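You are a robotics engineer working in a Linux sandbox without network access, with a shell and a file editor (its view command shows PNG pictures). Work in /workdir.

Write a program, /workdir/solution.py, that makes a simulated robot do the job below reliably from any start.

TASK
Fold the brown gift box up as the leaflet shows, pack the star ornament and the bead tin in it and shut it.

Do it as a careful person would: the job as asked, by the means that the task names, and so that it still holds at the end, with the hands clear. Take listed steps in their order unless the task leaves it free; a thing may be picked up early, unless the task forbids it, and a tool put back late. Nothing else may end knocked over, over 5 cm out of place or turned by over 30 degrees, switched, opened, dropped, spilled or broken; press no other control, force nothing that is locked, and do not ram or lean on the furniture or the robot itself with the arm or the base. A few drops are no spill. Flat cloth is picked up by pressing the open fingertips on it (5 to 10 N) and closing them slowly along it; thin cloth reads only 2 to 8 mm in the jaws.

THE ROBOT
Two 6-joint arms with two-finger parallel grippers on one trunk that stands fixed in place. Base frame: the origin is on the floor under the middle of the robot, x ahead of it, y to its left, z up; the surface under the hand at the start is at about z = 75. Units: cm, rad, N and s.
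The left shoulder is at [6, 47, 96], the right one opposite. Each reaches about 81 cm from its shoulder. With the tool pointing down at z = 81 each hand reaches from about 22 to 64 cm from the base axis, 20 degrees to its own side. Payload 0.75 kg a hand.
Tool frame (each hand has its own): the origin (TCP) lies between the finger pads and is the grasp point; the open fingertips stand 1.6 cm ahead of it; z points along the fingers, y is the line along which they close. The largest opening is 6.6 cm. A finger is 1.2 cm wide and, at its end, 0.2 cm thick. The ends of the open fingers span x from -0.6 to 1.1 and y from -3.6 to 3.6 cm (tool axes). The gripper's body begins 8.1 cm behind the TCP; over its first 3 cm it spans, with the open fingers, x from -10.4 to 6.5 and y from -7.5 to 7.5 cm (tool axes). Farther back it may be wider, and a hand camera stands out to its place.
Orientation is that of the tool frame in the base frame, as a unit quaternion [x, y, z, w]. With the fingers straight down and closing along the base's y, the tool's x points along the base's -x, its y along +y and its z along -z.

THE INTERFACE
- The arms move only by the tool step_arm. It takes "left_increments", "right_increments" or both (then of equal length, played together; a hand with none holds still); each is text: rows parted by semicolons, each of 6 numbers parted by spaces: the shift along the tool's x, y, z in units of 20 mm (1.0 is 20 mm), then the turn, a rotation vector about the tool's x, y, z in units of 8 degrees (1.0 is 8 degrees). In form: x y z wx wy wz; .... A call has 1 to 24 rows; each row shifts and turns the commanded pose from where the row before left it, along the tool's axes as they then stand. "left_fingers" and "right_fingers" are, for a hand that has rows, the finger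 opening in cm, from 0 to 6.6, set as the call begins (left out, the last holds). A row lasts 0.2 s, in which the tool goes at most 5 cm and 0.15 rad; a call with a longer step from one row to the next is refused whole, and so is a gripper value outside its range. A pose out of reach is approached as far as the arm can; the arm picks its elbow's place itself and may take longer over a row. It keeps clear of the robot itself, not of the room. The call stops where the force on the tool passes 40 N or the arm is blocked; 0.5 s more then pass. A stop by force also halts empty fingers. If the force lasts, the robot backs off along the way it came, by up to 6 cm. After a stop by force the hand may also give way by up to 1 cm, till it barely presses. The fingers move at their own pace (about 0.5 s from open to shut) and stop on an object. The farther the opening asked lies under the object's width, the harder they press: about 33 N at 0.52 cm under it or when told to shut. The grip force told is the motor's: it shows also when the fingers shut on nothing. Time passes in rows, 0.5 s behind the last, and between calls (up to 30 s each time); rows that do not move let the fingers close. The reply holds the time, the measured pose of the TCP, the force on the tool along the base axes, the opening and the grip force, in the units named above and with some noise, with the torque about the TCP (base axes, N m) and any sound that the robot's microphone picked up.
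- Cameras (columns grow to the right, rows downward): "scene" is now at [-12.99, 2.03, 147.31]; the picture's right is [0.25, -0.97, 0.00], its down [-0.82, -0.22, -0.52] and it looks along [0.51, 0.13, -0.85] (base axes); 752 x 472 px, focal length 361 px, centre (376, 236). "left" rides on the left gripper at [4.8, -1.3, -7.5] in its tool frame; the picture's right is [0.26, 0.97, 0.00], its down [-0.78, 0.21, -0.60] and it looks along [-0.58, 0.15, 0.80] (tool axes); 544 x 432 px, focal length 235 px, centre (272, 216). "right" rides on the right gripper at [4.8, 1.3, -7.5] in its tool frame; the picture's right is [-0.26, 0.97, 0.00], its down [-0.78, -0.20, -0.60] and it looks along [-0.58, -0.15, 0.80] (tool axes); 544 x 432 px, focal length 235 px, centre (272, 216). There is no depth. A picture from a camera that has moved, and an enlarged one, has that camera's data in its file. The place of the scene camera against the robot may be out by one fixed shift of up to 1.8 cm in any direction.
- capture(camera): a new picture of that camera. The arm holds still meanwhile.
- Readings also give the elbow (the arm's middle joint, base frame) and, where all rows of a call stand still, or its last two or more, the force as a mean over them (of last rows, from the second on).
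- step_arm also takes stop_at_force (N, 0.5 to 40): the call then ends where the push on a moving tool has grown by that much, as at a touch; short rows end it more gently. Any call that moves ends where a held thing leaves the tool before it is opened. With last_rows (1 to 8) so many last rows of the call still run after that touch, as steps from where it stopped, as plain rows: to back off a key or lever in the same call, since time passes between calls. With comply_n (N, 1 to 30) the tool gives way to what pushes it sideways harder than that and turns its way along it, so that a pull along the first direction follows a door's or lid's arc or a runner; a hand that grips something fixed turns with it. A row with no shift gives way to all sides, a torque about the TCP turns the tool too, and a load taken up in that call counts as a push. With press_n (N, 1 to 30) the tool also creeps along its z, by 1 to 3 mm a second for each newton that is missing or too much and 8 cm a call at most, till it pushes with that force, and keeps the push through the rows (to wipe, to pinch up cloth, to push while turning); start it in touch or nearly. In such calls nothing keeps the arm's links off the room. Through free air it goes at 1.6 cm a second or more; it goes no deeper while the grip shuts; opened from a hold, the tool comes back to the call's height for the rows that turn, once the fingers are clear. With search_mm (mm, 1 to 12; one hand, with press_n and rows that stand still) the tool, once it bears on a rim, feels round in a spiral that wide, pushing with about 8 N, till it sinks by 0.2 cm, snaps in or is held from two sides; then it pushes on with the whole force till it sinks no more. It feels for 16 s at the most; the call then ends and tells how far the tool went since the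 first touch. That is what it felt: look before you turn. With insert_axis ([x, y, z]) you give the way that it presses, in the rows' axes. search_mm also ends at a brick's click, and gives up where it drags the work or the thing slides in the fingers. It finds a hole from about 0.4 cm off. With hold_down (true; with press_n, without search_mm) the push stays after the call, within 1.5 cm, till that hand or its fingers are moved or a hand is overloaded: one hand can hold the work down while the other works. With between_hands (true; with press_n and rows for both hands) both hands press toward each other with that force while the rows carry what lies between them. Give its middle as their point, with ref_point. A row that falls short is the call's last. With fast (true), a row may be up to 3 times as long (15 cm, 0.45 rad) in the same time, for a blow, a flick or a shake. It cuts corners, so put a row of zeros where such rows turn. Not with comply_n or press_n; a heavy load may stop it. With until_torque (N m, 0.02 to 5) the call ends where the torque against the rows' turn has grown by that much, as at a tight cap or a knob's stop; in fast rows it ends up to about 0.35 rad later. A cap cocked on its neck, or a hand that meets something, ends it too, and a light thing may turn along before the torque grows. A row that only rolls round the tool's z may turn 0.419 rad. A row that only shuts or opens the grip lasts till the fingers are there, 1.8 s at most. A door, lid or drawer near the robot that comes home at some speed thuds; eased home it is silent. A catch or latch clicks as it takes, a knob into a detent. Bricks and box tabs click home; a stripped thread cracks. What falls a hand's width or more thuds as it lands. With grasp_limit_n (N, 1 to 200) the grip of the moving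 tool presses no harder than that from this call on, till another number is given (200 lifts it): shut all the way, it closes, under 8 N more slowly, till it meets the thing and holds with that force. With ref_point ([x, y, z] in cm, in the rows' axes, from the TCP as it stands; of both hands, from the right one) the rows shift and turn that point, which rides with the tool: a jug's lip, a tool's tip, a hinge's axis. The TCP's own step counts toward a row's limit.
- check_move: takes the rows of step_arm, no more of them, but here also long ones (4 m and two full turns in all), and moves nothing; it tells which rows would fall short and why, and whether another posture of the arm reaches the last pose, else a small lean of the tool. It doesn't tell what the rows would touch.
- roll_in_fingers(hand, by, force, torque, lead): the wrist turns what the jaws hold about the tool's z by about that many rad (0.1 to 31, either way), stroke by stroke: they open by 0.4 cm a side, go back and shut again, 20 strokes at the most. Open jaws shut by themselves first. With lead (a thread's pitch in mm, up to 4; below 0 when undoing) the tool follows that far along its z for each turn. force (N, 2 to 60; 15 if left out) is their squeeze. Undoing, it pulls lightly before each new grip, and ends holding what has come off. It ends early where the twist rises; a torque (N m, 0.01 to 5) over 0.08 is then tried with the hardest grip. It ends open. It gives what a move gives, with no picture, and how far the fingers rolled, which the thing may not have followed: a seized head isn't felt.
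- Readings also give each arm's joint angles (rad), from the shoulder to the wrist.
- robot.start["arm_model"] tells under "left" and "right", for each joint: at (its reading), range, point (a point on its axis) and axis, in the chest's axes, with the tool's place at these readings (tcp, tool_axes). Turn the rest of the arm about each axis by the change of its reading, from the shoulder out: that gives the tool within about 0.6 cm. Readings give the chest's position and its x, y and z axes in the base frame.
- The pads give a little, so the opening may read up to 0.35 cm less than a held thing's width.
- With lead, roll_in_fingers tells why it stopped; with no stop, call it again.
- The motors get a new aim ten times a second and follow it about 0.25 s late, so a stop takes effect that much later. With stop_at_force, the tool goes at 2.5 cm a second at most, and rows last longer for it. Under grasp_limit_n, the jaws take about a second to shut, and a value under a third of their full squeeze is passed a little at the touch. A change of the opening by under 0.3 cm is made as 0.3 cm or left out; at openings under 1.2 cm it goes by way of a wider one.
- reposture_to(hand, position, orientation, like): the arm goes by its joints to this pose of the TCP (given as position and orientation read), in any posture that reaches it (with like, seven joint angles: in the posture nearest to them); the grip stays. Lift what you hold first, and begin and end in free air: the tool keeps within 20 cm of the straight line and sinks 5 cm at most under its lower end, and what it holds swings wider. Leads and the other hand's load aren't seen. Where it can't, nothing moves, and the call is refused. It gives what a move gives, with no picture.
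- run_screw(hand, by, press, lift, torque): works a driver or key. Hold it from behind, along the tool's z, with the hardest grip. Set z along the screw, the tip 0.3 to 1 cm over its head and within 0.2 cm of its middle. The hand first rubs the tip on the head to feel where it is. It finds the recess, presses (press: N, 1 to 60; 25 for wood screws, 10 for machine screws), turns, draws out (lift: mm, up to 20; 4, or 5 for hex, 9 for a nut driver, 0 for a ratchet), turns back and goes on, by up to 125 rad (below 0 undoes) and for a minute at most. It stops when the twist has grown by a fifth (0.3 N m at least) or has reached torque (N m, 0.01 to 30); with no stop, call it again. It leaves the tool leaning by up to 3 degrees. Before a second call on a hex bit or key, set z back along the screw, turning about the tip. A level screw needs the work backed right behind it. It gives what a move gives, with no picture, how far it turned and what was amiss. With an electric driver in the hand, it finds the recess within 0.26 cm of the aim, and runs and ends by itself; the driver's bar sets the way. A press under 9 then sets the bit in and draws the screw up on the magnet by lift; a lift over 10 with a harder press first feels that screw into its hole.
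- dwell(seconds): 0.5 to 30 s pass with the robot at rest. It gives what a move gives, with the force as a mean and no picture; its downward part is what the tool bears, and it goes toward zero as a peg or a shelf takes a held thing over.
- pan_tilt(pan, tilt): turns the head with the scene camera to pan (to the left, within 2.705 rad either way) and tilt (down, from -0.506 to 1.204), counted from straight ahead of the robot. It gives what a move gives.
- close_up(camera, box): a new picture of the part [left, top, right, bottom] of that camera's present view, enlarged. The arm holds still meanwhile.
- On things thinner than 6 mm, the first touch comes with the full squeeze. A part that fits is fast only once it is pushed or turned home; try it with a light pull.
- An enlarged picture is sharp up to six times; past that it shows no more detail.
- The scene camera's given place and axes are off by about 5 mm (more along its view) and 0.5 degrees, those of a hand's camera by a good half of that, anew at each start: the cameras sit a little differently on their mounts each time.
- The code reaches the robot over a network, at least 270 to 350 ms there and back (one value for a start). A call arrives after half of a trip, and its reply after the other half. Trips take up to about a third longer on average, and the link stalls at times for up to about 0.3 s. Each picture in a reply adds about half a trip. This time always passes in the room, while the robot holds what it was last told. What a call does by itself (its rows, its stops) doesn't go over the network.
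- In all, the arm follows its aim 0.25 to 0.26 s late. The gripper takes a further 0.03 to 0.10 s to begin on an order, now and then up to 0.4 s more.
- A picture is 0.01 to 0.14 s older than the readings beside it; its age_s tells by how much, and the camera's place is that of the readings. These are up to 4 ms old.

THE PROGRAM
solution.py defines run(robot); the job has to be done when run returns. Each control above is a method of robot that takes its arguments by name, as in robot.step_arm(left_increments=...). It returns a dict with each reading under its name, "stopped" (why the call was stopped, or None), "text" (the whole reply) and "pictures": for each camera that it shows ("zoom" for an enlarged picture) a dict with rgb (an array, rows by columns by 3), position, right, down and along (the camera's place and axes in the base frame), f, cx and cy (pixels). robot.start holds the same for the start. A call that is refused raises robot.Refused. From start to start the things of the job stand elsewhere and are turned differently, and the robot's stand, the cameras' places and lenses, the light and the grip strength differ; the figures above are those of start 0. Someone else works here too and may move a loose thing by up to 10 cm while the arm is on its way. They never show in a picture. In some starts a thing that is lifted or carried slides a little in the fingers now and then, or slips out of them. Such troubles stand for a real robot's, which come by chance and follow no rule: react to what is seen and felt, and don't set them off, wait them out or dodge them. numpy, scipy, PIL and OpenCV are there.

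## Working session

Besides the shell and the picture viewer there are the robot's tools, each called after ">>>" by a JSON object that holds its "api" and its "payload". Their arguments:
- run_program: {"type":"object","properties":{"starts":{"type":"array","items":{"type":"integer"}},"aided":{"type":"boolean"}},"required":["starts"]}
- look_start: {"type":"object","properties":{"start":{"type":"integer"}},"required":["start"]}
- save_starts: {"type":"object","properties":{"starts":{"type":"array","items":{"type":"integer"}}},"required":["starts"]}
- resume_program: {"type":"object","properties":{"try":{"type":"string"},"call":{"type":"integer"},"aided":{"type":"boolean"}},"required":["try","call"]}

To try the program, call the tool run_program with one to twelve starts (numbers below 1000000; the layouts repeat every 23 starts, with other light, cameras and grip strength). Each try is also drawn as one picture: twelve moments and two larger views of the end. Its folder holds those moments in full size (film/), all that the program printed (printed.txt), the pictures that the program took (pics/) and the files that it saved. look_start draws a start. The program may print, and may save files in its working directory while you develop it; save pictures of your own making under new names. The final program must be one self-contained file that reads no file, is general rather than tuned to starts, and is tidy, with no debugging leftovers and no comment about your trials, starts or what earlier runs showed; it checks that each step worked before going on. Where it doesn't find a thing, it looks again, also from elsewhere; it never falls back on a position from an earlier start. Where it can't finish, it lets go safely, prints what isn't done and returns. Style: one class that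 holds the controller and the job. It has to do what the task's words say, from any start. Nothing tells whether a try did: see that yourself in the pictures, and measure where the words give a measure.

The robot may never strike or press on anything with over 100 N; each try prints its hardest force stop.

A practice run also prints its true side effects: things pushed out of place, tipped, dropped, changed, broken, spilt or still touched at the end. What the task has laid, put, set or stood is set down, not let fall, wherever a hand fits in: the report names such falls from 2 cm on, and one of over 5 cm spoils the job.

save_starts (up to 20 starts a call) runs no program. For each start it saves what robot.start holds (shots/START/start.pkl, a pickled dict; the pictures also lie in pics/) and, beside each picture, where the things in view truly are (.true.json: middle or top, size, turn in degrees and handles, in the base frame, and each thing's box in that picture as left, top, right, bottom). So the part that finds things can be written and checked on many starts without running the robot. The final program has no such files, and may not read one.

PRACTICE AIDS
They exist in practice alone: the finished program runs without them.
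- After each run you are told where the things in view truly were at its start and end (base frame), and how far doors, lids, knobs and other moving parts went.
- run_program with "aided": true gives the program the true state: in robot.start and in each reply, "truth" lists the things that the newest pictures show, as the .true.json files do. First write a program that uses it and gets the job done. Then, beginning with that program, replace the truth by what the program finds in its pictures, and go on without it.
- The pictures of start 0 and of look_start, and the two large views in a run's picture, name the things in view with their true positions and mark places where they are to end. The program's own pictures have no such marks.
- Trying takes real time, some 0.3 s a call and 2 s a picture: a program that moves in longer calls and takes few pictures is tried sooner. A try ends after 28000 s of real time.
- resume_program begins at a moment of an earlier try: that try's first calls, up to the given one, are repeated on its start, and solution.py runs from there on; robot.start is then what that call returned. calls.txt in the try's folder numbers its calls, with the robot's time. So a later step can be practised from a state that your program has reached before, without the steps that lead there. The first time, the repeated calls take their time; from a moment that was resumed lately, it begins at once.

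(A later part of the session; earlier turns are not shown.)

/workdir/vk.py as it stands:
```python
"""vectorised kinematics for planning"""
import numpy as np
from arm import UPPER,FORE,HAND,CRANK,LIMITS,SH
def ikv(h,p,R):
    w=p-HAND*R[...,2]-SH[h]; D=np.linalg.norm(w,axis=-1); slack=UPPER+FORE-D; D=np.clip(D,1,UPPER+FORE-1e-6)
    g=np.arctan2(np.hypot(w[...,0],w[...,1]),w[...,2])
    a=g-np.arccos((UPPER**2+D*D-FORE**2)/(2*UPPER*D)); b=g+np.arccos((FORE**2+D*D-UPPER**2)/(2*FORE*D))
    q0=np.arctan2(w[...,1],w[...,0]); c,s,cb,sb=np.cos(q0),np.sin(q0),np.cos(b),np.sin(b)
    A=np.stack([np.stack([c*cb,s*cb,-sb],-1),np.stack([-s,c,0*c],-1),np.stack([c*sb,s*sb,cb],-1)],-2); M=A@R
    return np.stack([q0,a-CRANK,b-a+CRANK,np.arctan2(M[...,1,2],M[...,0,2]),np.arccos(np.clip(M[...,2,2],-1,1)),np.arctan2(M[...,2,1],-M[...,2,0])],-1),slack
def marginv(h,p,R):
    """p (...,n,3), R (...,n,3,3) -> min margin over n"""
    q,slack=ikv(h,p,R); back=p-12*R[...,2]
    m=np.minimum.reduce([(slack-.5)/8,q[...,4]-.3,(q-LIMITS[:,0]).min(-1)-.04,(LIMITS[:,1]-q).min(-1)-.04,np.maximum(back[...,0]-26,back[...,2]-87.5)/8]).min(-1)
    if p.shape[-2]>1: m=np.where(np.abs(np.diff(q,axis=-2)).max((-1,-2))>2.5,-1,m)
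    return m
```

```bash
cd /workdir; cat lib2.py; cat prim.py; cat dev.py; cat box.py
```

```text
import numpy as np, cv2, pickle
from scipy.spatial.transform import Rotation as Rot
from scipy.optimize import least_squares
import arm, box as BX
from tools.tips import corners
from lib import unit, rot, frame, rv
np.set_printoptions(precision=2,suppress=True,linewidth=200)
HANDS=('left','right')
KP=np.array([95,230,180,55,80,20.])*100
UP=np.array([0,0,1.])
def exp(w): return Rot.from_rotvec(w).as_matrix()
class Short(Exception): pass
class Dev:
    def __init__(s,robot):
        s.r=robot; s.last=robot.start
        s.cmd={h:s.read(h) for h in HANDS}; s.q={h:s.joints(h) for h in HANDS}
        s.dir={h:np.zeros(6) for h in HANDS}; s.bias={h:np.zeros(6) for h in HANDS}
        s.load={h:np.zeros(3) for h in HANDS}
        s.x=np.zeros(44); s.P=np.diag(np.r_[np.tile(np.r_[.012,.01,.01,.04,.03,.03,.35,.35,.3,.008,.008,.008],2),np.full(20,1e-4)]**2); s.mount={}; s.ang={}; s.truth={}; s.log=[]
    def read(s,h): return np.array(s.last[h+'_position'],float), Rot.from_quat(s.last[h+'_orientation']).as_matrix()
    def joints(s,h): return arm.ik(h,*s.read(h))[0]
    def force(s,h): return np.array(s.last[h+'_ft_force'])
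    def opening(s,h): return s.last[h+'_opening']
    def cal(s,h): i=12*HANDS.index(h); return s.x[i:i+6],s.x[i+6:i+9],s.x[i+9:i+12]
    def fk(s,h,q): dq,t,_=s.cal(h); p,R=arm.fk(h,q+dq); return p+t,R
    def ik(s,h,p,R): dq,t,_=s.cal(h); q,slack=arm.ik(h,p-t,R); return q-dq,slack-0*UP[0]
    def true(s,h): return s.fk(h,s.joints(h))
    def goal(s,h): return s.fk(h,s.q[h])
    def band(s,h,q):
        p,R=arm.fk(h,q); return np.array([4,.25*np.hypot(*(p-arm.SH[h])[:2]),7.5,3,2,6])*1e-3
    def plan(s,h,way,step,turn):
        """way: list of (p,R[,F]) true poses -> list of (q,F)"""
        out=[]; p0,R0=s.goal(h); F0=s.load[h]; q0=s.q[h]
        for w in way:
            p,R=np.asarray(w[0],float),w[1]; F=np.asarray(w[2],float) if len(w)>2 else np.zeros(3)
            a=rv(R0.T@R); n=max(1,int(np.ceil(max(np.linalg.norm(p-p0)/step,np.degrees(np.linalg.norm(a))/turn,np.linalg.norm(F-F0)/6)-.05)))
            for k in range(1,n+1):
                f=k/n; q,slack=s.ik(h,p0+(p-p0)*f,R0@exp(a*f))
                if slack<.3 or q[2]<.2 or q[4]<.25 or (q<arm.LIMITS[:,0]+.03).any() or (q>arm.LIMITS[:,1]-.03).any() or np.abs(q-q0).max()>1: raise Short(f'{h} {q} slack {slack} p {p}')
                out.append((q,F0+(F-F0)*f)); q0=q
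            p0,R0,F0=p,R,F
        return out
    def commands(s,h,plan):
        out=[]
        for q,F in plan:
            d=q-s.q[h]; tau=arm.jac(h,q)[:3].T@F/KP; b=s.band(h,q)
            s.dir[h]=np.clip(s.dir[h]+d/.002,-1,1); s.q[h]=q; s.load[h]=F
            w=np.clip(np.abs(tau)/b,0,1)
            pose=arm.fk(h,q-s.bias[h]+tau+b*(s.dir[h]*(1-w*(np.abs(d)<.002))))
            out.append(pose)
        return out
    def send(s,paths,fingers,**kw):
        n=max(len(v) for v in paths.values()); fine={h:[] for h in paths}; prev=dict(s.cmd)
        for i in range(n):
            nxt={h:v[min(i,len(v)-1)] for h,v in paths.items()}; w={h:rv(prev[h][1].T@nxt[h][1]) for h in paths}
            m=max(int(max(np.linalg.norm(nxt[h][0]-prev[h][0])/4.9,np.linalg.norm(w[h])/.147))+1 for h in paths)
            for h in paths: fine[h]+=[(prev[h][0]+(nxt[h][0]-prev[h][0])*k/m,prev[h][1]@exp(w[h]*k/m)) for k in range(1,m+1)]
            prev=nxt
        paths=fine; n=max(len(v) for v in paths.values())
        for i in range(0,n,24):
            a=dict(kw)
            for h,v in paths.items():
                rows=[]
                for q,Q in (v+[v[-1]]*n)[i:min(n,i+24)]:
                    p,R=s.cmd[h]; rows.append(' '.join('%.5f'%x for x in np.r_[R.T@(q-p)/2,np.degrees(rv(R.T@Q))/8])); s.cmd[h]=q,Q
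                a[h+'_increments']=';'.join(rows)
                if fingers.get(h) is not None: a[h+'_fingers']=float(np.clip(fingers[h],0,6.6))
            s.last=s.r.step_arm(**a)
            for h,v in paths.items(): s.log.append((h,[arm.ik(h,*w)[0] for w in (v+[v[-1]]*n)[i:min(n,i+24)]],s.joints(h),s.load[h].copy(),s.q[h].copy(),s.bias[h].copy()))
            pickle.dump(s.log,open('moves.pkl','wb'))
            extra=[l for l in s.last['text'].split('\n') if not l.startswith(('time_s','left_','right_','chest','head pan','left joints','right joints','stops so far'))]
            if extra: print('TEXT',extra)
            if s.last['stopped'] or 'out of reach' in s.last['text']:
                for h in paths: s.cmd[h]=s.read(h); s.q[h]=s.joints(h); s.dir[h]*=0; s.load[h]=np.zeros(3)
                return False
        return True
    def move(s,ways,fingers={},step=3.,turn=6.5,free=False,wait=0,**kw):
        q0={h:s.q[h] for h in ways}
        plans={h:s.plan(h,w,step,turn) for h,w in ways.items()}
        ok=s.send({h:s.commands(h,p+[p[-1]]*wait) for h,p in plans.items()},fingers,**kw)
        if ok and free:
            for h in ways: s.bias[h]=np.clip(s.bias[h]+.4*np.clip(s.joints(h)-s.q[h],-.02,.02)*(np.abs(s.q[h]-q0[h])>.01),-.04,.04)
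        return ok
    def go(s,h,*way,f=None,**kw): return s.move({h:way},{h:f},**kw)
    def grip(s,h,f,rows=3,**kw): return s.send({h:[s.cmd[h]]*rows},{h:f},**kw)
    def miss(s,h,tip=(0,0,1.6)):
        p,R=s.read(h); q,Q=arm.fk(h,s.q[h]); return p+R@tip-q-Q@tip
    def settle(s,h,*way,tol=.15,**kw):
        s.go(h,*way,free=True,**kw)
        for k in range(3):
            if np.linalg.norm(s.miss(h))<tol: break
            e=s.joints(h)-s.q[h]; s.dir[h]=np.where(np.abs(e)>.002,-np.sign(e),s.dir[h]); keep=s.bias[h]; s.bias[h]=keep+.8*e; s.go(h,way[-1]); s.bias[h]=keep+.3*e
    # ---- vision
    def pic(s,cam,name=None,box=None):
        r=s.r.capture(camera=cam) if box is None else s.r.close_up(camera=cam,box=[int(b) for b in box])
        p=r['pictures'][cam if box is None else 'zoom']; s.last=dict(s.last,**{k:v for k,v in r.items() if k!='pictures'})
        if 'truth' in r: s.truth={t['name'].replace('brown gift box','').strip() or 'box':t for t in r['truth']}
        if name: cv2.imwrite(name+'.png',p['rgb'][...,::-1])
        return p
    def calib(s,h,c):
        g=1 if h=='right' else -1
        right=np.array([-.2565*g,.9665,0]); along=unit([-.5765,-.153*g,.8027]); right=unit(right-along*(right@along))
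        cam=dict(position=np.array([4.82,1.29*g,-7.45]),right=right,along=along,down=np.cross(along,right),f=c['f'],cx=c['cx'],cy=c['cy'])
        u=corners(c,h)
        if h=='left': u[:,0]=543-u[:,0]
        P=np.array([(.9,-3.33*g,1.6),(-.15,-3.33*g,1.6),(.92,3.33*g,1.6),(-.15,3.33*g,1.6)])
        r=least_squares(lambda t:(BX.proj(dict(cam,position=t),P)-u).ravel(),cam['position'],loss='soft_l1')
        cam['position']=r.x; s.mount[h]=cam
    def handpic(s,h,name=None):
        c=s.pic(h,name); c=dict(c,hand=h,q=s.joints(h))
        dark=(cv2.GaussianBlur(c['rgb'],(0,0),1).max(2)<55).astype(np.uint8)
        c['mask']=cv2.dilate(cv2.morphologyEx(dark,cv2.MORPH_OPEN,np.ones((13,13))),np.ones((9,9))).astype('f')
        return BX.prep(c)
    def place(s,c):
        h=c['hand']; p,R=s.fk(h,c['q']); m=s.mount[h]; Q=R@exp(s.cal(h)[2])
        return dict(c,position=p+R@m['position'],right=Q@m['right'],down=Q@m['down'],along=Q@m['along'],tool=R)
    N={'right side':'sideR','left side':'sideL','right front ear':'fearR','left front ear':'fearL','right back ear':'bearR','left back ear':'bearL','front wall':'front','wall top':'top','inner wall':'inner','back wall':'back','lid':'lid','lid flap':'flap','right lid wing':'wingR','left lid wing':'wingL'}
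    def absorb(s):
        a={s.N[k]:t['now'] for k,t in s.truth.items() if k in s.N}; s.ang.update(a); return a
    def setbox(s):
        t=s.truth['box']; s.B=BX.pose2(*t['centre'][:2],t['yaw']-180)
    def angles(s,tag='',cam='scene',name=None):
        s.pic(cam,name); a=s.absorb(); b=s.truth.get('box',{})
        print(tag,'box',b.get('centre'),b.get('yaw'),b.get('tilt'),{k:v for k,v in a.items() if abs(v)>1})
    def locate(s,h,name=None,reaches=(25,14,8,5,3)):
        """aided: box and angles from truth, arm calibration from picture"""
        c=s.handpic(h); s.absorb()
        if 'box' in s.truth: s.setbox()
        F=BX.frames(s.B,s.ang); i0=12*HANDS.index(h); idx=np.arange(i0,i0+12)
        x0=s.x[idx].copy(); P0=s.P[np.ix_(idx,idx)]+np.diag(np.r_[np.full(6,.001),np.full(3,.06),np.full(3,.001)]**2); I0=np.linalg.inv(P0)
        for reach in reaches:
            M=BX.match(F,s.place(c),reach)
            W=np.vstack([L@F[n][0].T+F[n][1] for n,L,*_ in M]); N=np.vstack([m[2] for m in M]); U=np.vstack([m[3] for m in M])
            for it in range(2):
                k=s.place(c); r=((BX.proj(k,W)-U)*N).sum(1); d=W-k['position']; z=d@k['along']
                g=(N[:,:1]*k['right']+N[:,1:]*k['down']); G=k['f']/z[:,None]*(g-k['along']*((g*d).sum(1)/z)[:,None])
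                dq,t,_=s.cal(h); _,_,Pj,Aj=arm.fk(h,c['q']+dq,True)
                J=-np.c_[np.stack([(G*np.cross(a,W-p-t)).sum(1) for p,a in zip(Pj,Aj)],1),G,np.stack([(G*np.cross(a,d)).sum(1) for a in k['tool'].T],1)]
                w=1/(1+(r/max(.6,reach/4))**2)/9
                H=J.T@(J*w[:,None])+I0; s.x[idx]-=np.linalg.solve(H,J.T@(w*r)+I0@(s.x[idx]-x0))
        s.P[np.ix_(idx,idx)]=np.linalg.inv(H)
        if name: cv2.imwrite(name+'.png',BX.draw(F,s.place(c))[...,::-1])
        return len(r),int((np.abs(r)<1).sum())
    def rec(s,tag,h):
        c=s.handpic(h); a=s.absorb(); b=s.truth.get('box',{})
        if b: s.setbox()
        print(tag,'box',b.get('centre'),b.get('yaw'),b.get('tilt'),' '.join('%s=%.0f'%(k,a[k]) for k in BX.PANELS if abs(a.get(k,0))>1),'op',s.opening(h),s.last[h+'_grasp_force'],'miss',s.B[0].T@s.miss(h))
        s.n=getattr(s,'n',0)+1; k=s.place(c)
        cv2.imwrite('r%02d.png'%s.n,c['rgb'][...,::-1])
        pickle.dump(dict(cam={a:k[a] for a in ('position','right','down','along','f','cx','cy','hand','q')},op=s.opening(h),ang=dict(s.ang),B=s.B,truth=s.truth,tag=tag,x=s.x.copy(),mount=s.mount[h]),open('r%02d.pkl'%s.n,'wb'))
    def W(s,p): return s.B[0]@np.asarray(p,float)+s.B[1]
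    def V(s,v): return s.B[0]@np.asarray(v,float)
    def at(s,pB,RB,tip,F=(0,0,0)):
        R=s.B[0]@RB; return s.W(pB)-R@np.asarray(tip,float),R,s.V(F)
    def tipB(s,h,tip):
        p,R=s.true(h); return s.B[0].T@(p+R@np.asarray(tip)-s.B[1])
from lib2 import *
DOWN=frame([0,0,-1],[0,1,0])
PARK={'left':[24,36,106],'right':[24,-36,106]}
# crease: centre point, outward dir, panel length, range along the crease
CREASE={'sideL':((7.65,0),(1,0),5.12,6),'sideR':((-7.65,0),(-1,0),5.12,6),'wingL':((7.18,-22.3),(1,0),4.44,2.5),'wingR':((-7.18,-22.3),(-1,0),4.44,2.5),
        'flap':((0,-28.5),(0,-1),4.17,4),'inner':((0,13.5),(0,1),5.32,1.2)}
class Site:
    def __init__(s,d,name,h,pos,phi,g):
        o,u,s.L,_=CREASE[name]; s.d,s.name,s.h,s.phi,s.g,s.pos=d,name,h,phi,g,pos
        s.span={'side':15.7,'wing':14,'flap':13.6,'inne':14.7}[name[:4]]; s.u=np.array([*u,0.]); s.c=np.cross(s.u,UP); s.o=np.array([*o,0.])+pos*s.c
        s.x=.9 if s.R(0)[2,0]<-.02 else -.15 if s.R(0)[2,0]>.02 else .38
    def R(s,r): return rot(s.c,r)@rot(s.u,s.phi)@frame([0,0,-1],s.g*s.u)
    def tip(s,y): return [s.x,s.g*y,1.6]
    def at(s,a,z,r,y,F=0): return s.d.at(s.o+a*s.u+z*UP,s.R(r),s.tip(y),(0,0,-F))
    def where(s,y): p=s.d.tipB(s.h,s.tip(y))-s.o; return np.array([p@s.u,p[2]])
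    def bent(s,t,r=1.): a=np.radians(t); return s.at(r*np.cos(np.pi-a),.15+r*np.sin(a),t-90,0) if False else s.at(r*np.cos(a),.15+r*np.sin(a),t-90,0)
class Job(Dev):
    def margin(s,h,poses):
        m=9; q0=None
        for w in poses:
            q,slack=s.ik(h,w[0],w[1]); wrist=w[0]-12*w[1][:,2]
            if q0 is not None and np.abs(q-q0).max()>3.3: m=min(m,-1)
            q0=q
            m=min(m,(slack-.5)/8,q[4]-.3,(q-arm.LIMITS[:,0]).min()-.04,(arm.LIMITS[:,1]-q).min()-.04,max(wrist[0]-26,wrist[2]-87.5)/8)
        return m
    def site(s,name,rho,hands=HANDS):
        best=None
        for h in hands:
            for g in (1,-1):
                for pos in np.linspace(-1,1,5)*CREASE[name][3]:
                    for phi in range(-25,26,5):
                        S=Site(s,name,h,pos,phi,g); m=s.margin(h,[S.at(-.5,.3,-3,-3.3),S.at(-.5,.8,rho,-3.3),S.at(0,9,0,0)])
                        cost=abs(phi)/20+abs(pos)/12+30*max(0,.1-m)+.3*abs(s.ik(h,*S.at(0,1,0,0)[:2])[0][5])
                        if best is None or cost<best[0]: best=cost,m,S
        S=best[2]; print(name,'site',S.h,S.pos,S.phi,S.g,'margin %.2f'%best[1]); return S
    def travel(s,h,w,z=92,f=None):
        """joint-space transfer above height z"""
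        p,R=s.goal(h); way=[]
        if p[2]<z-1:
            for k in (1,.6,.3):
                up=p+UP*(z-p[2])*k
                if s.margin(h,[(up,R)])>0: way.append((up,R)); p=up; break
        qa=s.ik(h,p,R)[0]; top=w[0]+UP*max(0,z-w[0][2])
        if s.margin(h,[(top,w[1])])<0: top=w[0]+UP*max(0,z-w[0][2])*.4
        qb=s.ik(h,top,w[1])[0]; n=int(np.ceil(np.linalg.norm(qb-qa)/.115))+1
        way+=[s.fk(h,qa+(qb-qa)*k/n) for k in range(1,n+1)]+[w]
        s.go(h,*way,f=f,free=True,step=4.4,turn=7.6)
    def park(s,h): s.travel(h,(np.array(PARK[h],float),DOWN))
    def pinch(s,S,rho,press=22,N=15,tilt=-2.4):
        h=S.h; L=S.L; t=np.radians(s.ang.get(S.name,0)); L=S.L*np.cos(t); w=min(6.6,L+1.2); a=-.55
        s.travel(h,S.at(a,3,tilt,-w/2),f=6.6); s.locate(h)
        s.settle(h,S.at(a,1.1,tilt,-w/2),f=w)
        s.go(h,S.at(a,.3,tilt,-w/2),S.at(a,.3,tilt,-w/2,press),step=.5)
        w2=L+.35; m=(w-w2)/2
        s.go(h,*[S.at(a+m,.3,tilt,-w2/2,press)]*6,*[S.at(a+m,.3+max(r,0)*.004,r,-w2/2,press) for r in np.linspace(tilt,rho,8)[1:]],f=0,grasp_limit_n=N)
        s.rec('rolled',h)
        s.go(h,*[S.at(a+m,.8,rho,-w2/2)]*2,S.at(a,4,0,-3.3),f=6.6,free=True); s.rec('rest',h)
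    def gather(s,S):
        h=S.h; s.locate(h); t=np.radians(s.ang[S.name]); ex=S.L*np.cos(t); ez=S.L*np.sin(t); w=ex+1.2
        s.settle(h,S.at(ex+.7,ez+.8,-2,w/2),f=w)
        s.go(h,S.at(ex+.7,.1,-2,w/2,3),S.at(ex+.7,.1,-2,w/2,3),step=.7)
        s.go(h,S.at(ex/2,.2,0,0,3),f=ex)
        s.grip(h,0,3,grasp_limit_n=200); top=S.L-ez+.1
        s.go(h,*[S.at(a*S.L/5.12,z*top,0,0) for z,a in ((.2,3),(.4,2.8),(.6,2.3),(.75,1.5),(.85,.5),(.9,0))],step=.5); s.rec('gathered',h)
        return S.where(0)[1]
    def crush(s,S,r,t1=135,t2=178):
        h=S.h
        s.go(h,*[S.bent(x,r) for x in np.linspace(90,t1,7)]); s.rec('bent',h)
        w=2.2; k=.0058*S.span/15.7
        def P(t,rho):
            a=np.radians(t); F=k*(.47*t+3)/r*100
            return S.at(r*np.cos(a)+.15*np.sin(a),.15+r*np.sin(a)-.15*np.cos(a),rho,w/2,F)
        s.go(h,P(t1+8,t1-90),f=w,step=9,turn=9); s.rec('opened',h)
        s.go(h,*[P(t,rho) for t,rho in zip(np.linspace(t1+8,155,4),np.linspace(t1-90,15,4))]); s.rec('over',h)
        s.go(h,*[P(t,rho) for t,rho in zip(np.linspace(155,t2,4),np.linspace(15,0,4))]); s.rec('flat',h)
        s.go(h,*[S.at(r*np.cos(a)+.3,.5+r*np.sin(a),0,w/2) for a in np.radians([160,140,120])],S.at(1.5,6.5,0,w/2),free=True); s.rec('rest',h)
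from prim import *
import os
class Count:
    def __init__(s,r,n=0): s._r=r; s.n=n; s.start=r.start; s.Refused=r.Refused
    def __getattr__(s,k):
        f=getattr(s._r,k)
        def g(**a): s.n+=1; return f(**a)
        return g
def begin(cls,robot,ck=None):
    d=cls(Count(robot))
    if ck:
        st=pickle.load(open(ck,'rb')); d.r.n=st.pop('calls'); d.__dict__.update(st)
    else:
        for k in HANDS: d.calib(k,robot.start['pictures'][k])
        d.angles(); d.setbox()
    return d
def ckpt(d,name):
    st={k:v for k,v in d.__dict__.items() if k not in ('r','log')}; st['last']={k:v for k,v in d.last.items() if k!='pictures'}; st['calls']=d.r.n
    pickle.dump(st,open(f'ck_{name}.pkl','wb')); print('CKPT',name,'call',d.r.n,'t',d.last['time_s'])
import numpy as np, cv2
from kin import rodr
from scipy.spatial.transform import Rotation as Rot
T=0.3
def _panels():
    P={}
    def add(n,parent,pt,axis,poly,bound):
        P[n]=dict(parent=parent,pt=np.array([*pt,T/2]),axis=np.array([*axis,0.]),poly=np.array(poly,float),bound=bound)
    # bound = indices of edges that are creases
    add('base',None,(0,0),(1,0),[(7.65,-8.15),(7.65,8.15),(-7.65,8.15),(-7.65,-8.15)],(0,1,2,3))
    add('front','base',(0,8.15),(1,0),[(-7.65,8.15),(7.65,8.15),(7.8,8.6),(7.8,13.26),(-7.8,13.26),(-7.8,8.6)],(0,3))
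    add('top','front',(0,13.26),(1,0),[(-7.35,13.26),(7.35,13.26),(7.35,13.94),(-7.35,13.94)],(0,2))
    add('inner','top',(0,13.94),(1,0),[(-7.35,13.94),(7.35,13.94),(7.1,18.82),(5.85,18.82),(5.7,19.12),(2.55,19.12),(2.4,18.82),(-2.4,18.82),(-2.55,19.12),(-5.7,19.12),(-5.85,18.82),(-7.1,18.82)],(0,))
    add('back','base',(0,-8.15),(-1,0),[(7.65,-8.15),(-7.65,-8.15),(-7.65,-13.26),(7.65,-13.26)],(0,2))
    add('lid','back',(0,-13.26),(-1,0),[(7.25,-13.26),(-7.25,-13.26),(-7.25,-28.5),(7.25,-28.5)],(0,1,2,3))
    add('flap','lid',(0,-28.5),(-1,0),[(6.8,-28.5),(-6.8,-28.5),(-5.6,-32.67),(5.6,-32.67)],(0,))
    for k,g in (('L',1),('R',-1)):
        m=lambda L:[(g*x,y) for x,y in L]
        add('side'+k,'base',(g*7.65,0),(0,-g),m([(7.65,7.83),(7.65,-7.83),(12.77,-7.83),(12.77,7.83)]),(0,1,3))
        add('fear'+k,'side'+k,(g*10,7.82),(1,0),m([(7.93,7.82),(12.55,7.82),(12.55,11.9),(11.5,13.83),(7.93,13.83)]),(0,))
        add('bear'+k,'side'+k,(g*10,-7.82),(-1,0),m([(7.93,-7.82),(12.55,-7.82),(12.55,-11.6),(11.55,-13.52),(7.93,-13.52)]),(0,))
        add('wing'+k,'lid',(g*7.18,-20),(0,-g),m([(7.18,-27.8),(7.18,-13.8),(8.2,-13.96),(9.35,-14.95),(10.55,-16.5),(11.62,-18.45),(11.62,-26.07)]),(0,))
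    for p in P.values():
        a=p['poly']; b=np.roll(a,-1,0); p['sgn']=np.sign(np.sum(a[:,0]*b[:,1]-a[:,1]*b[:,0]))
    return P
PANELS=_panels()
SLOTS=[np.array([(g*2.35,7.33),(g*6.0,7.33),(g*6.0,7.79),(g*2.35,7.79)]) for g in (1,-1)]
def frames(pose,ang):
    """pose (R,t) of B; returns panel->(R,t) taking flat coords to world"""
    F={}
    for n,p in PANELS.items():
        if p['parent'] is None: F[n]=pose; continue
        R,t=F[p['parent']]; Q=rodr(p['axis'],np.radians(ang.get(n,0.)))
        F[n]=(R@Q,t+R@(p['pt']-Q@p['pt']))
    return F
def pose2(x,y,yaw,z=75.): return rodr([0,0,1],np.radians(yaw)),np.array([x,y,z],float)
def _samples(step=.35):
    S={}
    for n,p in PANELS.items():
        rows=[]
        loops=[(p['poly'],p['sgn'],p['bound'])]
        if n=='base': loops+=[(s,-np.sign(s[0,0]),()) for s in SLOTS]
        for a,sg,bound in loops:
            for i in range(len(a)):
                if i in bound: continue
                u,v=a[i],a[(i+1)%len(a)]; L=np.linalg.norm(v-u); d=(v-u)/L; k=max(1,int(L/step))
                for f in (np.arange(k)+.5)/k: rows.append([*(u+(v-u)*f),*d,sg*d[1],-sg*d[0]])
        S[n]=np.array(rows).reshape(-1,6)
    return S
SAMPLES=_samples()
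def proj(c,P):
    d=P-c['position']; z=d@c['along']; z=np.maximum(z,.1)
    return np.stack([c['cx']-.5+c['f']*(d@c['right'])/z,c['cy']-.5+c['f']*(d@c['down'])/z],-1)
def inpoly(poly,q):
    a=poly[:,None,:]; b=np.roll(poly,-1,0)[:,None,:]
    cr=((a[...,1]>q[:,1])!=(b[...,1]>q[:,1]))&(q[:,0]<(b[...,0]-a[...,0])*(q[:,1]-a[...,1])/(b[...,1]-a[...,1]+1e-12)+a[...,0])
    return cr.sum(0)%2==1
def hits(F,eye,P,skip=None):
    """for rays eye->P: (hidden before P, card behind P)"""
    hid=np.zeros(len(P),bool); beh=hid.copy()
    for n,(R,t) in F.items():
        if n==skip: continue
        e=(eye-t)@R; q=(P-t)@R; z=T if e[2]>0 else 0.
        dz=q[:,2]-e[2]; s=(z-e[2])/np.where(np.abs(dz)<1e-9,1e-9,dz)
        ins=inpoly(PANELS[n]['poly'],(e+(q-e)*s[:,None])[:,:2])&(s>0)
        gap=(s-1)*np.linalg.norm(q-e,axis=1)
        hid|=ins&(gap<-.1); beh|=ins&(gap>.1)
    return hid,beh
def edge_points(F,c,names=None):
    """visible outline points of each panel's camera-facing face: name-> (local pts, local dirs, local normals, dark(edge face visible), card behind)"""
    out={}
    eye=c['position']
    for n in names or PANELS:
        S=SAMPLES[n]
        if not len(S): continue
        R,t=F[n]; e=(eye-t)@R
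        L=np.c_[S[:,:2],np.full(len(S),T if e[2]>T/2 else 0.)]; W=L@R.T+t
        hid,beh=hits(F,eye,W,n)
        v=e-L; v/=np.linalg.norm(v,axis=1)[:,None]
        dark=(v[:,:2]*S[:,4:6]).sum(1)
        ok=~hid&((W-eye)@c['along']>2)&(np.abs(v[:,2])>.08)
        z=np.zeros(ok.sum())
        out[n]=(L[ok],np.c_[S[ok,2:4],z],np.c_[S[ok,4:6],z],dark[ok],beh[ok])
    return out
def moved(c,x,about):
    Q=Rot.from_rotvec(np.radians(x[3:6])).as_matrix(); d=dict(c)
    d['position']=about+x[:3]+Q@(c['position']-about)
    for k in ('right','down','along'): d[k]=Q@c[k]
    return d
def samp(im,uv): return cv2.remap(im,uv[...,0].astype('f'),uv[...,1].astype('f'),cv2.INTER_LINEAR,borderMode=cv2.BORDER_REPLICATE)
def prep(c):
    if 'log' not in c:
        im=cv2.GaussianBlur(c['rgb'].astype('f'),(0,0),.7); c['log']=np.log(im+8)
        c['card']=((im[...,0]>im[...,1]*1.04)&(im[...,0]>im[...,2]*1.2)&(im[...,0]>45)).astype('f')
    return c
def match(F,c,reach,names=None):
    """-> list of (name, local pts, image normal, measured uv, weight)"""
    H,Wd=c['rgb'].shape[:2]; out=[]
    offs=np.arange(-reach-2,reach+2.01,.5)
    for n,(L,D,N,dark,beh) in edge_points(F,c,names).items():
        if not len(L): continue
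        R,t=F[n]; uv=proj(c,L@R.T+t); d=proj(c,(L+.05*D)@R.T+t)-uv; o=proj(c,(L+.05*N)@R.T+t)-uv
        nn=np.c_[d[:,1],-d[:,0]]; nn/=np.linalg.norm(nn,axis=1)[:,None]+1e-12; nn*=np.sign((nn*o).sum(1))[:,None]
        ok=(uv[:,0]>3)&(uv[:,1]>3)&(uv[:,0]<Wd-4)&(uv[:,1]<H-4)
        if not ok.any(): continue
        L,uv,nn=L[ok],uv[ok],nn[ok]
        G=uv[:,None]+nn[:,None]*offs[None,:,None]
        pr=samp(c['log'],G)[...,0]; cd=samp(c['card'],G)
        if 'mask' in c: cd=cd*(samp(c['mask'],G)<.01)
        pr=np.exp(pr)
        g=(pr[:,2:-6]-pr[:,6:-2])/pr[:,:-8]*cd[:,:-8]; oo=offs[4:-4]
        k=np.argmax(g*(1-.3*np.abs(oo)/reach),1); i=np.arange(len(k)); kk=np.clip(k,1,len(oo)-2)
        a,b,e=g[i,kk-1],g[i,kk],g[i,kk+1]; sub=np.clip(.5*(a-e)/np.minimum(a-2*b+e,-1e-6),-1,1)
        good=(g[i,k]>.15)&(k==kk)
        out.append((n,L[good],nn[good],(uv+nn*(oo[kk]+.5*sub)[:,None])[good],len(L)))
    return out
def draw(F,c,scale=1):
    im=cv2.resize(c['rgb'],None,fx=scale,fy=scale).copy()
    for n,(L,*_) in edge_points(F,c).items():
        R,t=F[n]
        for u in (proj(c,L@R.T+t)+.5)*scale-.5:
            if np.abs(u).max()<5000: cv2.circle(im,(int(round(u[0])),int(round(u[1]))),1,(255,0,255),-1)
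    return im
from scipy.optimize import least_squares
def fit_cam(F,c,about,x0=None,sig=(.6,.6,.6,3,3,3),reaches=(30,20,12,8,5,3,3)):
    prep(c); x0=np.zeros(6) if x0 is None else np.array(x0,float); x=x0.copy(); sig=np.array(sig)
    for reach in reaches:
        M=match(F,moved(c,x,about),reach)
        W=np.vstack([L@F[n][0].T+F[n][1] for n,L,*_ in M]); N=np.vstack([m[2] for m in M]); U=np.vstack([m[3] for m in M])
        res=lambda x:((proj(moved(c,x,about),W)-U)*N).sum(1)
        for it in range(3):
            r=res(x); J=np.stack([(res(x+1e-3*e)-r)/1e-3 for e in np.eye(6)],1)
            w=1/(1+(r/max(.6,reach/4))**2)/ 4
            Hs=J.T@(J*w[:,None])+np.diag(1/sig**2)
            x=x-np.linalg.solve(Hs,J.T@(w*r)+(x-x0)/sig**2)
    r=res(x)
    return x,dict(n=len(r),tot=sum(m[4] for m in M),inl=int((np.abs(r)<1).sum()),med=round(float(np.median(np.abs(r))),2),sd=np.round(np.sqrt(np.diag(np.linalg.inv(Hs))),2))
```

```bash
cd /workdir; cat job.py job2.py job3.py
```

```text
from dev import *
class J(Job):
    def carry(s,h,x,y,yaw,lift=.3):
        p,R=s.goal(h); A,a=s.B; N,n=BX.pose2(x,y,yaw); Q=N@A.T
        s.go(h,(p+UP*lift,R),(Q@(p-a)+n+UP*lift,Q@R),(Q@(p-a)+n,Q@R),step=1.5,turn=4); s.B=N,n
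    def pinch(s,S,rho,press=20,tilt=-2.2,a=-.5):
        h=S.h; t=np.radians(s.ang.get(S.name,0)); L=S.L*np.cos(t); w=min(6.6,L+.5-a); a=L+.5-w
        s.travel(h,S.at(a,3+S.L*np.sin(t),tilt,-w/2),f=6.6); s.locate(h)
        s.settle(h,S.at(a,1.1+S.L*np.sin(t),tilt,-w/2),f=w)
        s.go(h,S.at(a,.3,tilt,-w/2),S.at(a,.3,tilt,-w/2,press),step=.5)
        w2=w-.55; P=lambda r,F=press:S.at(a,.3+max(r,0)*.004,r,-w2/2,F)
        s.go(h,*[P(r) for r in np.r_[np.linspace(tilt,2,9),np.linspace(3,22,9),np.linspace(22,rho,6)[1:]]],f=0,grasp_limit_n=8 if t<.04 else 11); s.rec('rolled',h)
        w=min(6.6,max(s.opening(h)+.7,w)); s.go(h,S.at(a,.6,rho,-w/2),S.at(a,1.5,rho-8,-w/2),S.at(a,4,0,-w/2),f=w,free=True); s.rec('rest',h)
    def fold(s,name,hands,top,n,pose):
        for k in range(5):
            S=s.site(name,45,hands); h=S.h
            s.pinch(S,40)
            if s.ang[name]>13: break
        r=s.gather(S)-.15; print('r',r)
        if pose: s.carry(h,*pose)
        for k in range(n): s.go(h,*[S.bent(x,r) for x in np.r_[np.linspace(90,top,6),np.linspace(top,90,6)]])
        s.rec('bent',h)
        if pose: s.carry(h,*pose)
        s.go(h,S.at(.5,r,0,0),S.at(.6,8,0,0),f=3,free=True); s.rec('rest',h)
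    def ear(s,name,h,e1,r=3.5,press=12,tilt=6):
        gx=1 if name[-1]=='L' else -1; gy=1 if name[0]=='f' else -1
        side=np.radians(s.ang['side'+name[-1]]); H=np.array([gx*(7.65+4*np.cos(side)),gy*7.82,0]); U=np.array([0,gy,0.]); V=np.array([-gx,0,0.])
        E=lambda e:H+r*(U*np.cos(np.radians(e))+V*np.sin(np.radians(e)))
        A=E(s.ang[name]-16); T=E(e1); c=unit(T-A); P=A+6.6*c; w=max(1.2,np.linalg.norm(P-T)+.5)
        best=None
        for g in (1,-1):
            R=rot(np.cross(UP,c),tilt)@frame([0,0,-1],g*c)
            pose=lambda z,o,F=0,R=R,g=g:s.at(P+UP*z,R,[.38,g*o/2,1.6],(0,0,-F))
            m=s.margin(h,[pose(.3,6.6),pose(7,6.6),pose(.3,w)]); q=s.ik(h,*pose(.3,6.6)[:2])[0]
            if best is None or min(m,.2)-.05*abs(q[5])>best[0]: best=min(m,.2)-.05*abs(q[5]),pose,m
        pose=best[1]; print(name,'A',A,'P',P,'w',w,'margin',best[2])
        s.travel(h,pose(7,6.6),f=6.6,z=86); s.locate(h)
        s.settle(h,pose(1.2,6.6)); s.go(h,pose(.3,6.6),pose(.3,6.6,press),step=.6); s.rec('down',h)
        s.go(h,pose(.3,6.6,press),pose(.3,w,press),f=w,step=1,wait=1); s.rec('shut',h)
        s.go(h,pose(.3,6.6,press),f=6.6,step=1.5)
        s.go(h,pose(.6,6.6),pose(7,6.6),free=True); s.rec('rest',h)
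from job import *
import itertools
BODY=np.array([(0,y,-9.6,2) for y in (-6,-3,0,3,6)]+[(4.8,0,-7.7,2),(-4,0,-10.5,2.6),(-8,0,-10.5,2.6),(0,0,-13,3),(0,0,-16.5,3.3),(0,0,-20,3.5),(.3,0,-6,2.2),(.3,0,-3,1.4),(.3,0,0,.8)],float)
TIP=np.array([.38,0,1.6])
def balls(h,w):
    p,R=w[:2]; out=np.c_[BODY[:,:3]@R.T+p,BODY[:,3]]; e=arm.fk(h,arm.ik(h,p,R)[0],True)[2][2]
    return np.vstack([out,[(*(out[10,:3]+(e-out[10,:3])*f),3.8) for f in (.2,.4,.6,.8,1)]])
def gap(A,B): return (np.linalg.norm(A[:,None,:3]-B[None,:,:3],axis=2)-A[:,None,3]-B[None,:,3]).min()
def other(h): return 'left' if h=='right' else 'right'
from vk import ikv
def marginv(h,p,R):
    q,slack=ikv(h,p,R); c=p[...,None,:]+BODY[:,:3]@np.swapaxes(R,-1,-2)
    stand=(np.hypot(np.maximum(c[...,0]-19,0),np.maximum(c[...,2]-84.5,0))-BODY[:,3]).min(-1); low=(c[...,:11,2]-BODY[:11,3]).min(-1)-75.5
    m=np.minimum.reduce([(slack-.5)/8,q[...,4]-.3,(q-arm.LIMITS[:,0]).min(-1)-.04,(arm.LIMITS[:,1]-q).min(-1)-.04,stand/8,low/8]).min(-1)
    return np.where(np.abs(np.diff(q,axis=-2)).max((-1,-2))>3.3,-1,m) if p.shape[-2]>1 else m
class K(J):
    def margin(s,h,P): return float(marginv(h,np.array([w[0] for w in P])-s.cal(h)[1],np.array([w[1] for w in P])))
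    def on(s,name,ang,P,z,g,F=(0,0,0),tool=None):
        a={**s.ang,**ang}; R,t=BX.frames(s.B,a)[name]
        Q=(R if tool is None else BX.frames(s.B,{**a,**tool})[name][0])@frame([*z,0],[0,0,g])
        return R@[*P,.15]+t-Q@TIP,Q,np.array(F,float)
    def overside(s,name,pose=None,top=141,press=16,r=3.2,hold=4):
        gx=1 if name[-1]=='L' else -1; best=None; a0=s.ang[name]
        for h,g,pos,phi in itertools.product(HANDS,(1,-1),(-5,0,5),range(-35,36,7)):
            z=(-gx*np.cos(np.radians(phi)),np.sin(np.radians(phi)))
            f=lambda a,r=r,F=0,g=g,pos=pos,z=z:s.on(name,{name:a},(gx*(7.65+r),pos),z,g,(0,0,-F),{name:min(a,133)})
            m=s.margin(h,[f(a0,7)]+[f(a) for a in np.linspace(a0,top,9)]); cost=abs(phi)/20+abs(pos)/12+30*max(0,.12-m)+.3*abs(s.ik(h,*f(90)[:2])[0][5])
            if best is None or cost<best[0]: best=cost,m,h,f,(g,pos,phi)
        _,m,h,f,info=best; print(name,h,m,info)
        s.clear(h); s.travel(h,f(a0,8),f=3,z=88); s.locate(h); a0=s.ang[name]
        s.settle(h,f(a0,5.8)); s.go(h,f(a0),step=1.5); s.grip(h,0,3,grasp_limit_n=200)
        s.go(h,*[f(a) for a in np.linspace(a0,130,7)],f(top,F=press)); s.r.dwell(seconds=hold); s.rec('top',h)
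        s.go(h,*[f(a) for a in np.linspace(130,82,7)])
        if pose: s.carry(h,*pose)
        s.go(h,f(82),f(82),f(82,8),f=2.5,free=True); s.rec('rest',h)
    def holder(s,h,avoid,spots,F=8):
        best=None
        for x,y in spots:
            p=s.W([x,y,.3]); d=unit((arm.SH[h]-p)*[1,1,0])
            for lean,turn,yaw in itertools.product((0,15,30,40),(-40,0,40),range(0,360,90)):
                if lean==0 and turn: continue
                e=rot(UP,turn)@d; R=rot(np.cross(UP,e),lean)@frame(-UP,rot(UP,yaw)@e); w=(p-R@TIP,R)
                m=s.margin(h,[w,(w[0]+4*UP,R)])
                if m<0: continue
                b=balls(h,w); low=(b[:11,2]-b[:11,3]).min()-75
                cost=lean/40+30*max(0,.15-m)+.2*abs(s.ik(h,*w)[0][5])+max(0,4-gap(b,avoid))+max(0,4-low)
                if best is None or cost<best[0]: best=cost,w,(x,y,lean,turn,yaw,m,gap(b,avoid),low)
        print('holder',h,np.array(best[2])); p,R=best[1]
        s.travel(h,(p+4*UP,R),f=0,z=88); s.locate(h)
        s.go(h,(p+.6*UP,R),(p,R),(p,R,(0,0,-F)),step=1.2)
    def earplan(s,name,top,r=3.2,depth=2.2,hands=HANDS):
        gx=1 if name[-1]=='L' else -1; gy=1 if name[0]=='f' else -1; best=None; side='side'+name[-1]
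        for h,g,psi in itertools.product(hands,(1,-1),(0,8,16)):
            z=(-gx*np.cos(np.radians(psi)),gy*np.sin(np.radians(psi)))
            f=lambda e,d=depth,g=g,z=z,sa=None:s.on(name,{name:e,side:sa or s.ang[side]},(gx*(12.55-d),gy*(7.82+r)),z,g)
            P=[f(s.ang[name],-2)]+[f(e) for e in np.linspace(s.ang[name],top,6)]+[f(85,-2)]; m=s.margin(h,P)
            q6=np.array([s.ik(h,*w[:2])[0][5] for w in P])
            if np.abs(np.diff(q6)).max()>2.5: m=-1
            cost=psi/30+30*max(0,.15-m)+.1*np.abs(q6).max()
            if best is None or cost<best[0]: best=cost,m,h,f,np.vstack([balls(h,w) for w in P]),(g,psi)
        print(name,best[1:3],best[5]); return best[2:5]
    def ear2(s,name,h,f,top,hold=4):
        s.travel(h,f(s.ang[name],-3),f=2.5,z=86); s.locate(h); e0=s.ang[name]
        s.settle(h,f(e0,-.7)); s.go(h,f(e0),step=1.5); s.grip(h,0,3,grasp_limit_n=200); s.rec('held',h)
        s.go(h,*[f(e) for e in np.linspace(e0,top,12)]); s.r.dwell(seconds=hold); s.rec('top',h)
        s.go(h,*[f(e) for e in np.linspace(top,86,6)]); s.go(h,f(86),f(86),f(86,-3),f=2.5,free=True); s.rec('rest',h)
    def lift(s,h,dz=5,f=None): p,R=s.goal(h); s.go(h,(p,R),(p+dz*UP,R),f=f,free=True)
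    def side(s,name,hands,pose):
        for k in range(5):
            S=s.site(name,45,hands); h=S.h; s.clear(h)
            s.pinch(S,40)
            if s.ang[name]>13: break
        r=s.gather(S)-.15; print('r',r)
        if pose: s.carry(h,*pose)
        s.go(h,S.at(.9,r,0,0),S.at(.9,r,0,0),S.at(.9,r,0,0),S.at(1.2,8,0,0),f=5,free=True); s.rec('rest',h)
    def clear(s,h):
        o=other(h)
        if np.linalg.norm(s.goal(o)[0]-PARK[o])>5: s.park(o)
    def side(s,name,pose,after,top=141,press=16):
        def over(S,r,t,F=0): a=np.radians(t); return S.at(r*np.cos(a),.15+r*np.sin(a),min(t,133)-90,0,F)
        for k in range(5):
            best=None; B=s.B
            for h,g,pos,phi in itertools.product(HANDS,(1,-1),(-6,-3,0,3,6),range(-25,26,5)):
                S=Site(s,name,h,pos,phi,g); s.B=B; m=s.margin(h,[S.at(-.5,.3,-3,-2.8),S.at(-.5,.3,20,-2.8),S.at(-.5,.8,40,-2.8),S.at(0,7,0,0)])
                if m<0: continue
                s.B=BX.pose2(*pose); m=min(m,s.margin(h,[over(S,3.4,t) for t in np.linspace(82,top,7)])); s.B=BX.pose2(*after); m=min(m,s.margin(h,[over(S,3.4,82),over(S,8,82)]))
                cost=abs(phi)/20+abs(pos)/12+30*max(0,.12-m)+.3*abs(s.ik(h,*S.at(0,1,0,0)[:2])[0][5])
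                if best is None or cost<best[0]: best=cost,m,S
            s.B=B; S=best[2]; h=S.h; print(name,'site',S.h,S.pos,S.phi,S.g,'margin %.2f'%best[1]); s.clear(h)
            s.pinch(S,40)
            if s.ang[name]>13: break
        r=s.gather(S)-.15; print('r',r); s.carry(h,*pose)
        s.go(h,*[over(S,r,t) for t in np.linspace(90,130,6)],over(S,r,top,press)); s.r.dwell(seconds=4); s.rec('top',h)
        s.go(h,*[over(S,r,t) for t in np.linspace(130,82,7)]); s.carry(h,*after)
        s.go(h,over(S,r,82),over(S,r,82),over(S,8,82),f=2.5,free=True); s.rec('rest',h)
    def pinch(s,S,rho,press=20,tilt=-2.2,a=-.5):
        h=S.h; t=np.radians(s.ang.get(S.name,0)); L=S.L*np.cos(t); w=min(6.6,L+.5-a); a=L+.5-w
        s.travel(h,S.at(a,3+S.L*np.sin(t),tilt,-w/2),f=6.6,z=84); s.locate(h)
        s.settle(h,S.at(a,1.1+S.L*np.sin(t),tilt,-w/2),f=w)
        if t>.1: press=15
        s.go(h,S.at(a,.3,tilt,-w/2),S.at(a,.3,tilt,-w/2,press),step=.5)
        w2=w-.55; P=lambda r,F=press:S.at(a,.3+max(r,0)*.004,r,-w2/2,F)
        s.go(h,*[P(r) for r in np.r_[np.linspace(tilt,2,9),np.linspace(3,22,9),np.linspace(22,rho,6)[1:]]],f=0,grasp_limit_n=8 if t<.04 else 11); s.r.dwell(seconds=1.5); s.rec('rolled',h)
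        w=min(6.6,max(s.opening(h)+.7,w)); s.go(h,S.at(a,.6,rho,-w/2),S.at(a,1.5,rho-8,-w/2),S.at(a,4,0,-w/2),f=w,free=True); s.rec('rest',h)
    def gather(s,S):
        h=S.h; s.locate(h); t=np.radians(s.ang[S.name]); ex=S.L*np.cos(t); ez=S.L*np.sin(t); w=ex+1.1
        s.settle(h,S.at(-.4,ez+.8,0,-w/2),f=w)
        s.go(h,S.at(-.4,.3,0,-w/2),S.at(-.4,.3,0,-w/2,6),step=.7)
        s.go(h,S.at(-.2,.3,0,-ex/2,6),f=0,grasp_limit_n=10,wait=3)
        P=[S.at(S.L*np.cos(a)-ez/np.tan(a)/2,.25+(S.L*np.sin(a)-ez)*.9,0,0) for a in np.linspace(t,np.pi/2,9)]
        s.go(h,*P,f=0,grasp_limit_n=20,step=.5,wait=2); s.grip(h,0,2,grasp_limit_n=200); s.rec('gathered',h)
        return S.where(0)[1]
    def side(s,name,pose,after,top=141,press=16):
        def over(S,r,t,F=0): a=np.radians(t); return S.at(r*np.cos(a),.15+r*np.sin(a),min(t,133)-90,0,F)
        for k in range(7):
            best=None; B=s.B
            for h,g,pos,phi in itertools.product(HANDS,(1,-1),(-6,-3,0,3,6),range(-25,26,5)):
                S=Site(s,name,h,pos,phi,g); s.B=B; m=s.margin(h,[S.at(-.5,.3,-3,-2.8),S.at(-.5,.3,20,-2.8),S.at(-.5,.8,40,-2.8),S.at(0,7,0,0)])
                if m<0: continue
                s.B=BX.pose2(*pose); m=min(m,s.margin(h,[over(S,3.,t) for t in np.linspace(82,top,7)])); s.B=BX.pose2(*after); m=min(m,s.margin(h,[over(S,3.4,82),over(S,8,82)]))
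                cost=abs(phi)/20+abs(pos)/12+30*max(0,.12-m)+.3*abs(s.ik(h,*S.at(0,1,0,0)[:2])[0][5])+(0 if k==0 or (h,g)==was else 1)
                if best is None or cost<best[0]: best=cost,m,S
            s.B=B; S=best[2]; h=S.h; print(name,'site',S.h,S.pos,S.phi,S.g,'margin %.2f'%best[1]); s.clear(h)
            if s.ang[name]<22: was=S.h,S.g; s.pinch(S,40); continue
            s.travel(h,S.at(2,6,0,0),f=6.6,z=80); r=s.gather(S)-.15; print('r',r)
            if s.opening(h)>.1: break
            s.lift(h,f=6.6)
        s.carry(h,*pose)
        s.go(h,*[over(S,r,t) for t in np.linspace(90,130,6)],over(S,r,top,press)); s.r.dwell(seconds=4); s.rec('top',h)
        s.go(h,*[over(S,r,t) for t in np.linspace(130,82,7)]); s.carry(h,*after)
        s.go(h,over(S,r,82),over(S,r,82),over(S,8,82),f=2.5,free=True); s.rec('rest',h)
from job2 import *
class M(K):
    def absorb(s):
        a=super().absorb(); return a
    def tot(s,name): return s.ang['top']+s.ang['inner']+s.ang['front'] if name=='inner' else s.ang[name]
    def raise_(s,name,goal,hands=HANDS,rho=40):
        for k in range(5):
            if s.tot(name)>goal: return True
            S=s.site(name,rho,hands); s.clear(S.h); keep=s.ang[name]; s.ang[name]=s.tot(name); s.pinch(S,rho)
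    def wall(s,c,r,x=0,z=0.):
        R,t=BX.frames((np.eye(3),np.zeros(3)),dict(front=c[0],top=c[1],inner=c[2]))['inner']; return R@[x,13.94+r,z]+t
    def frontup(s,h='left',r=3.2):
        c0=[s.ang[k] for k in ('front','top','inner')]; best=None
        for g,phi,x in itertools.product((1,-1),range(-30,31,10),(-1,0,1)):
            f=lambda c,r=r,F=(0,0,0),g=g,phi=phi,x=x:s.at(s.wall(c,r,x,.15),rot([1,0,0],max(sum(c),45)-90)@rot([0,1,0],phi)@frame(-UP,[0,g,0]),TIP,F)
            C=[(a,b,b) for a,b in ((0,22.5),(20,15),(40,10),(60,5),(75,2),(90,0))]
            m=s.margin(h,[f(c0,8),f(c0)]+[f(c) for c in C]); cost=abs(phi)/20+abs(x)/5+30*max(0,.12-m)+.3*abs(s.ik(h,*f(c0)[:2])[0][5])
            if best is None or cost<best[0]: best=cost,m,f,(g,phi,x)
        _,m,f,info=best; print('frontup',m,info)
        s.holder(other(h),np.vstack([balls(h,f(c)) for c in C]),[(0,-11),(0,-16),(0,-22)],12)
        s.travel(h,f(c0,8),f=2.2,z=86); s.locate(h)
        s.settle(h,f(c0,5.8)); s.go(h,f(c0),step=1.5); s.grip(h,0,3,grasp_limit_n=200); s.rec('held',h)
        s.go(h,*[f(c,F=np.array([0,-np.sin(np.radians(c[0])),np.cos(np.radians(c[0]))])*c[0]/20) for c in C],step=1); s.r.dwell(seconds=3); s.rec('top',h)
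        s.go(h,f((70,5,5)),f((52,8,8)),step=1); s.go(h,f((52,8,8)),f((52,8,8)),f((52,8,8),8),f=2.5,free=True); s.rec('rest',h)
    def roll(s,h='left',r=3.9):
        c0=[s.ang[k] for k in ('front','top','inner')]; best=None
        steps=[(c0,42,6.2,0,0),((70,12,12),35,6.2,2,0),((88,25,25),30,6.2,3,0),((90,36,36),27,6.2,3.5,1),((90,46,46),25,None,4,3),((90,55,55),20,None,4,3),((90,63,63),14,None,4,3),((90,71,71),8,None,4,3),((90,79,79),3,None,4,2),((90,90,90),0,None,4,0)]
        for g,phi,x in itertools.product((1,-1),range(-30,31,10),(-3,0,3)):
            def f(c,lean,w,Fy=0,Fz=0,off=(0,0,0),g=g,phi=phi,x=x):
                P=s.wall(c,r,x)+off
                if w is None: w=(8.3-P[1])/np.cos(np.radians(lean))
                return s.at(P,rot([1,0,0],-lean)@rot([0,1,0],phi)@frame(-UP,[0,g,0]),TIP-[0,g*w/2,0],(0,-Fy,-Fz)),w
            P=[f(*k)[0] for k in steps]; m=s.margin(h,P); cost=abs(phi)/20+abs(x)/5+30*max(0,.12-m)+.3*abs(s.ik(h,*P[0][:2])[0][5])
            if best is None or cost<best[0]: best=cost,m,f,(g,phi,x)
        _,m,f,info=best; print('roll',m,info)
        s.travel(h,f(c0,42,6.2,off=(0,4,3))[0],f=6.2,z=88); s.locate(h)
        s.settle(h,f(c0,42,6.2,off=(0,1.5,-.5))[0])
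        for k in steps[1:]:
            w,o=f(*k); s.go(h,w,f=o,step=1,turn=4,grasp_limit_n=200); s.rec('%s %.1f'%(k[0],o),h)
        s.grip(h,0,3); s.rec('shut',h)
        s.go(h,f(*steps[-1][:3])[0],f=2.5,wait=2); s.lift(h,6); s.rec('rest',h)
```

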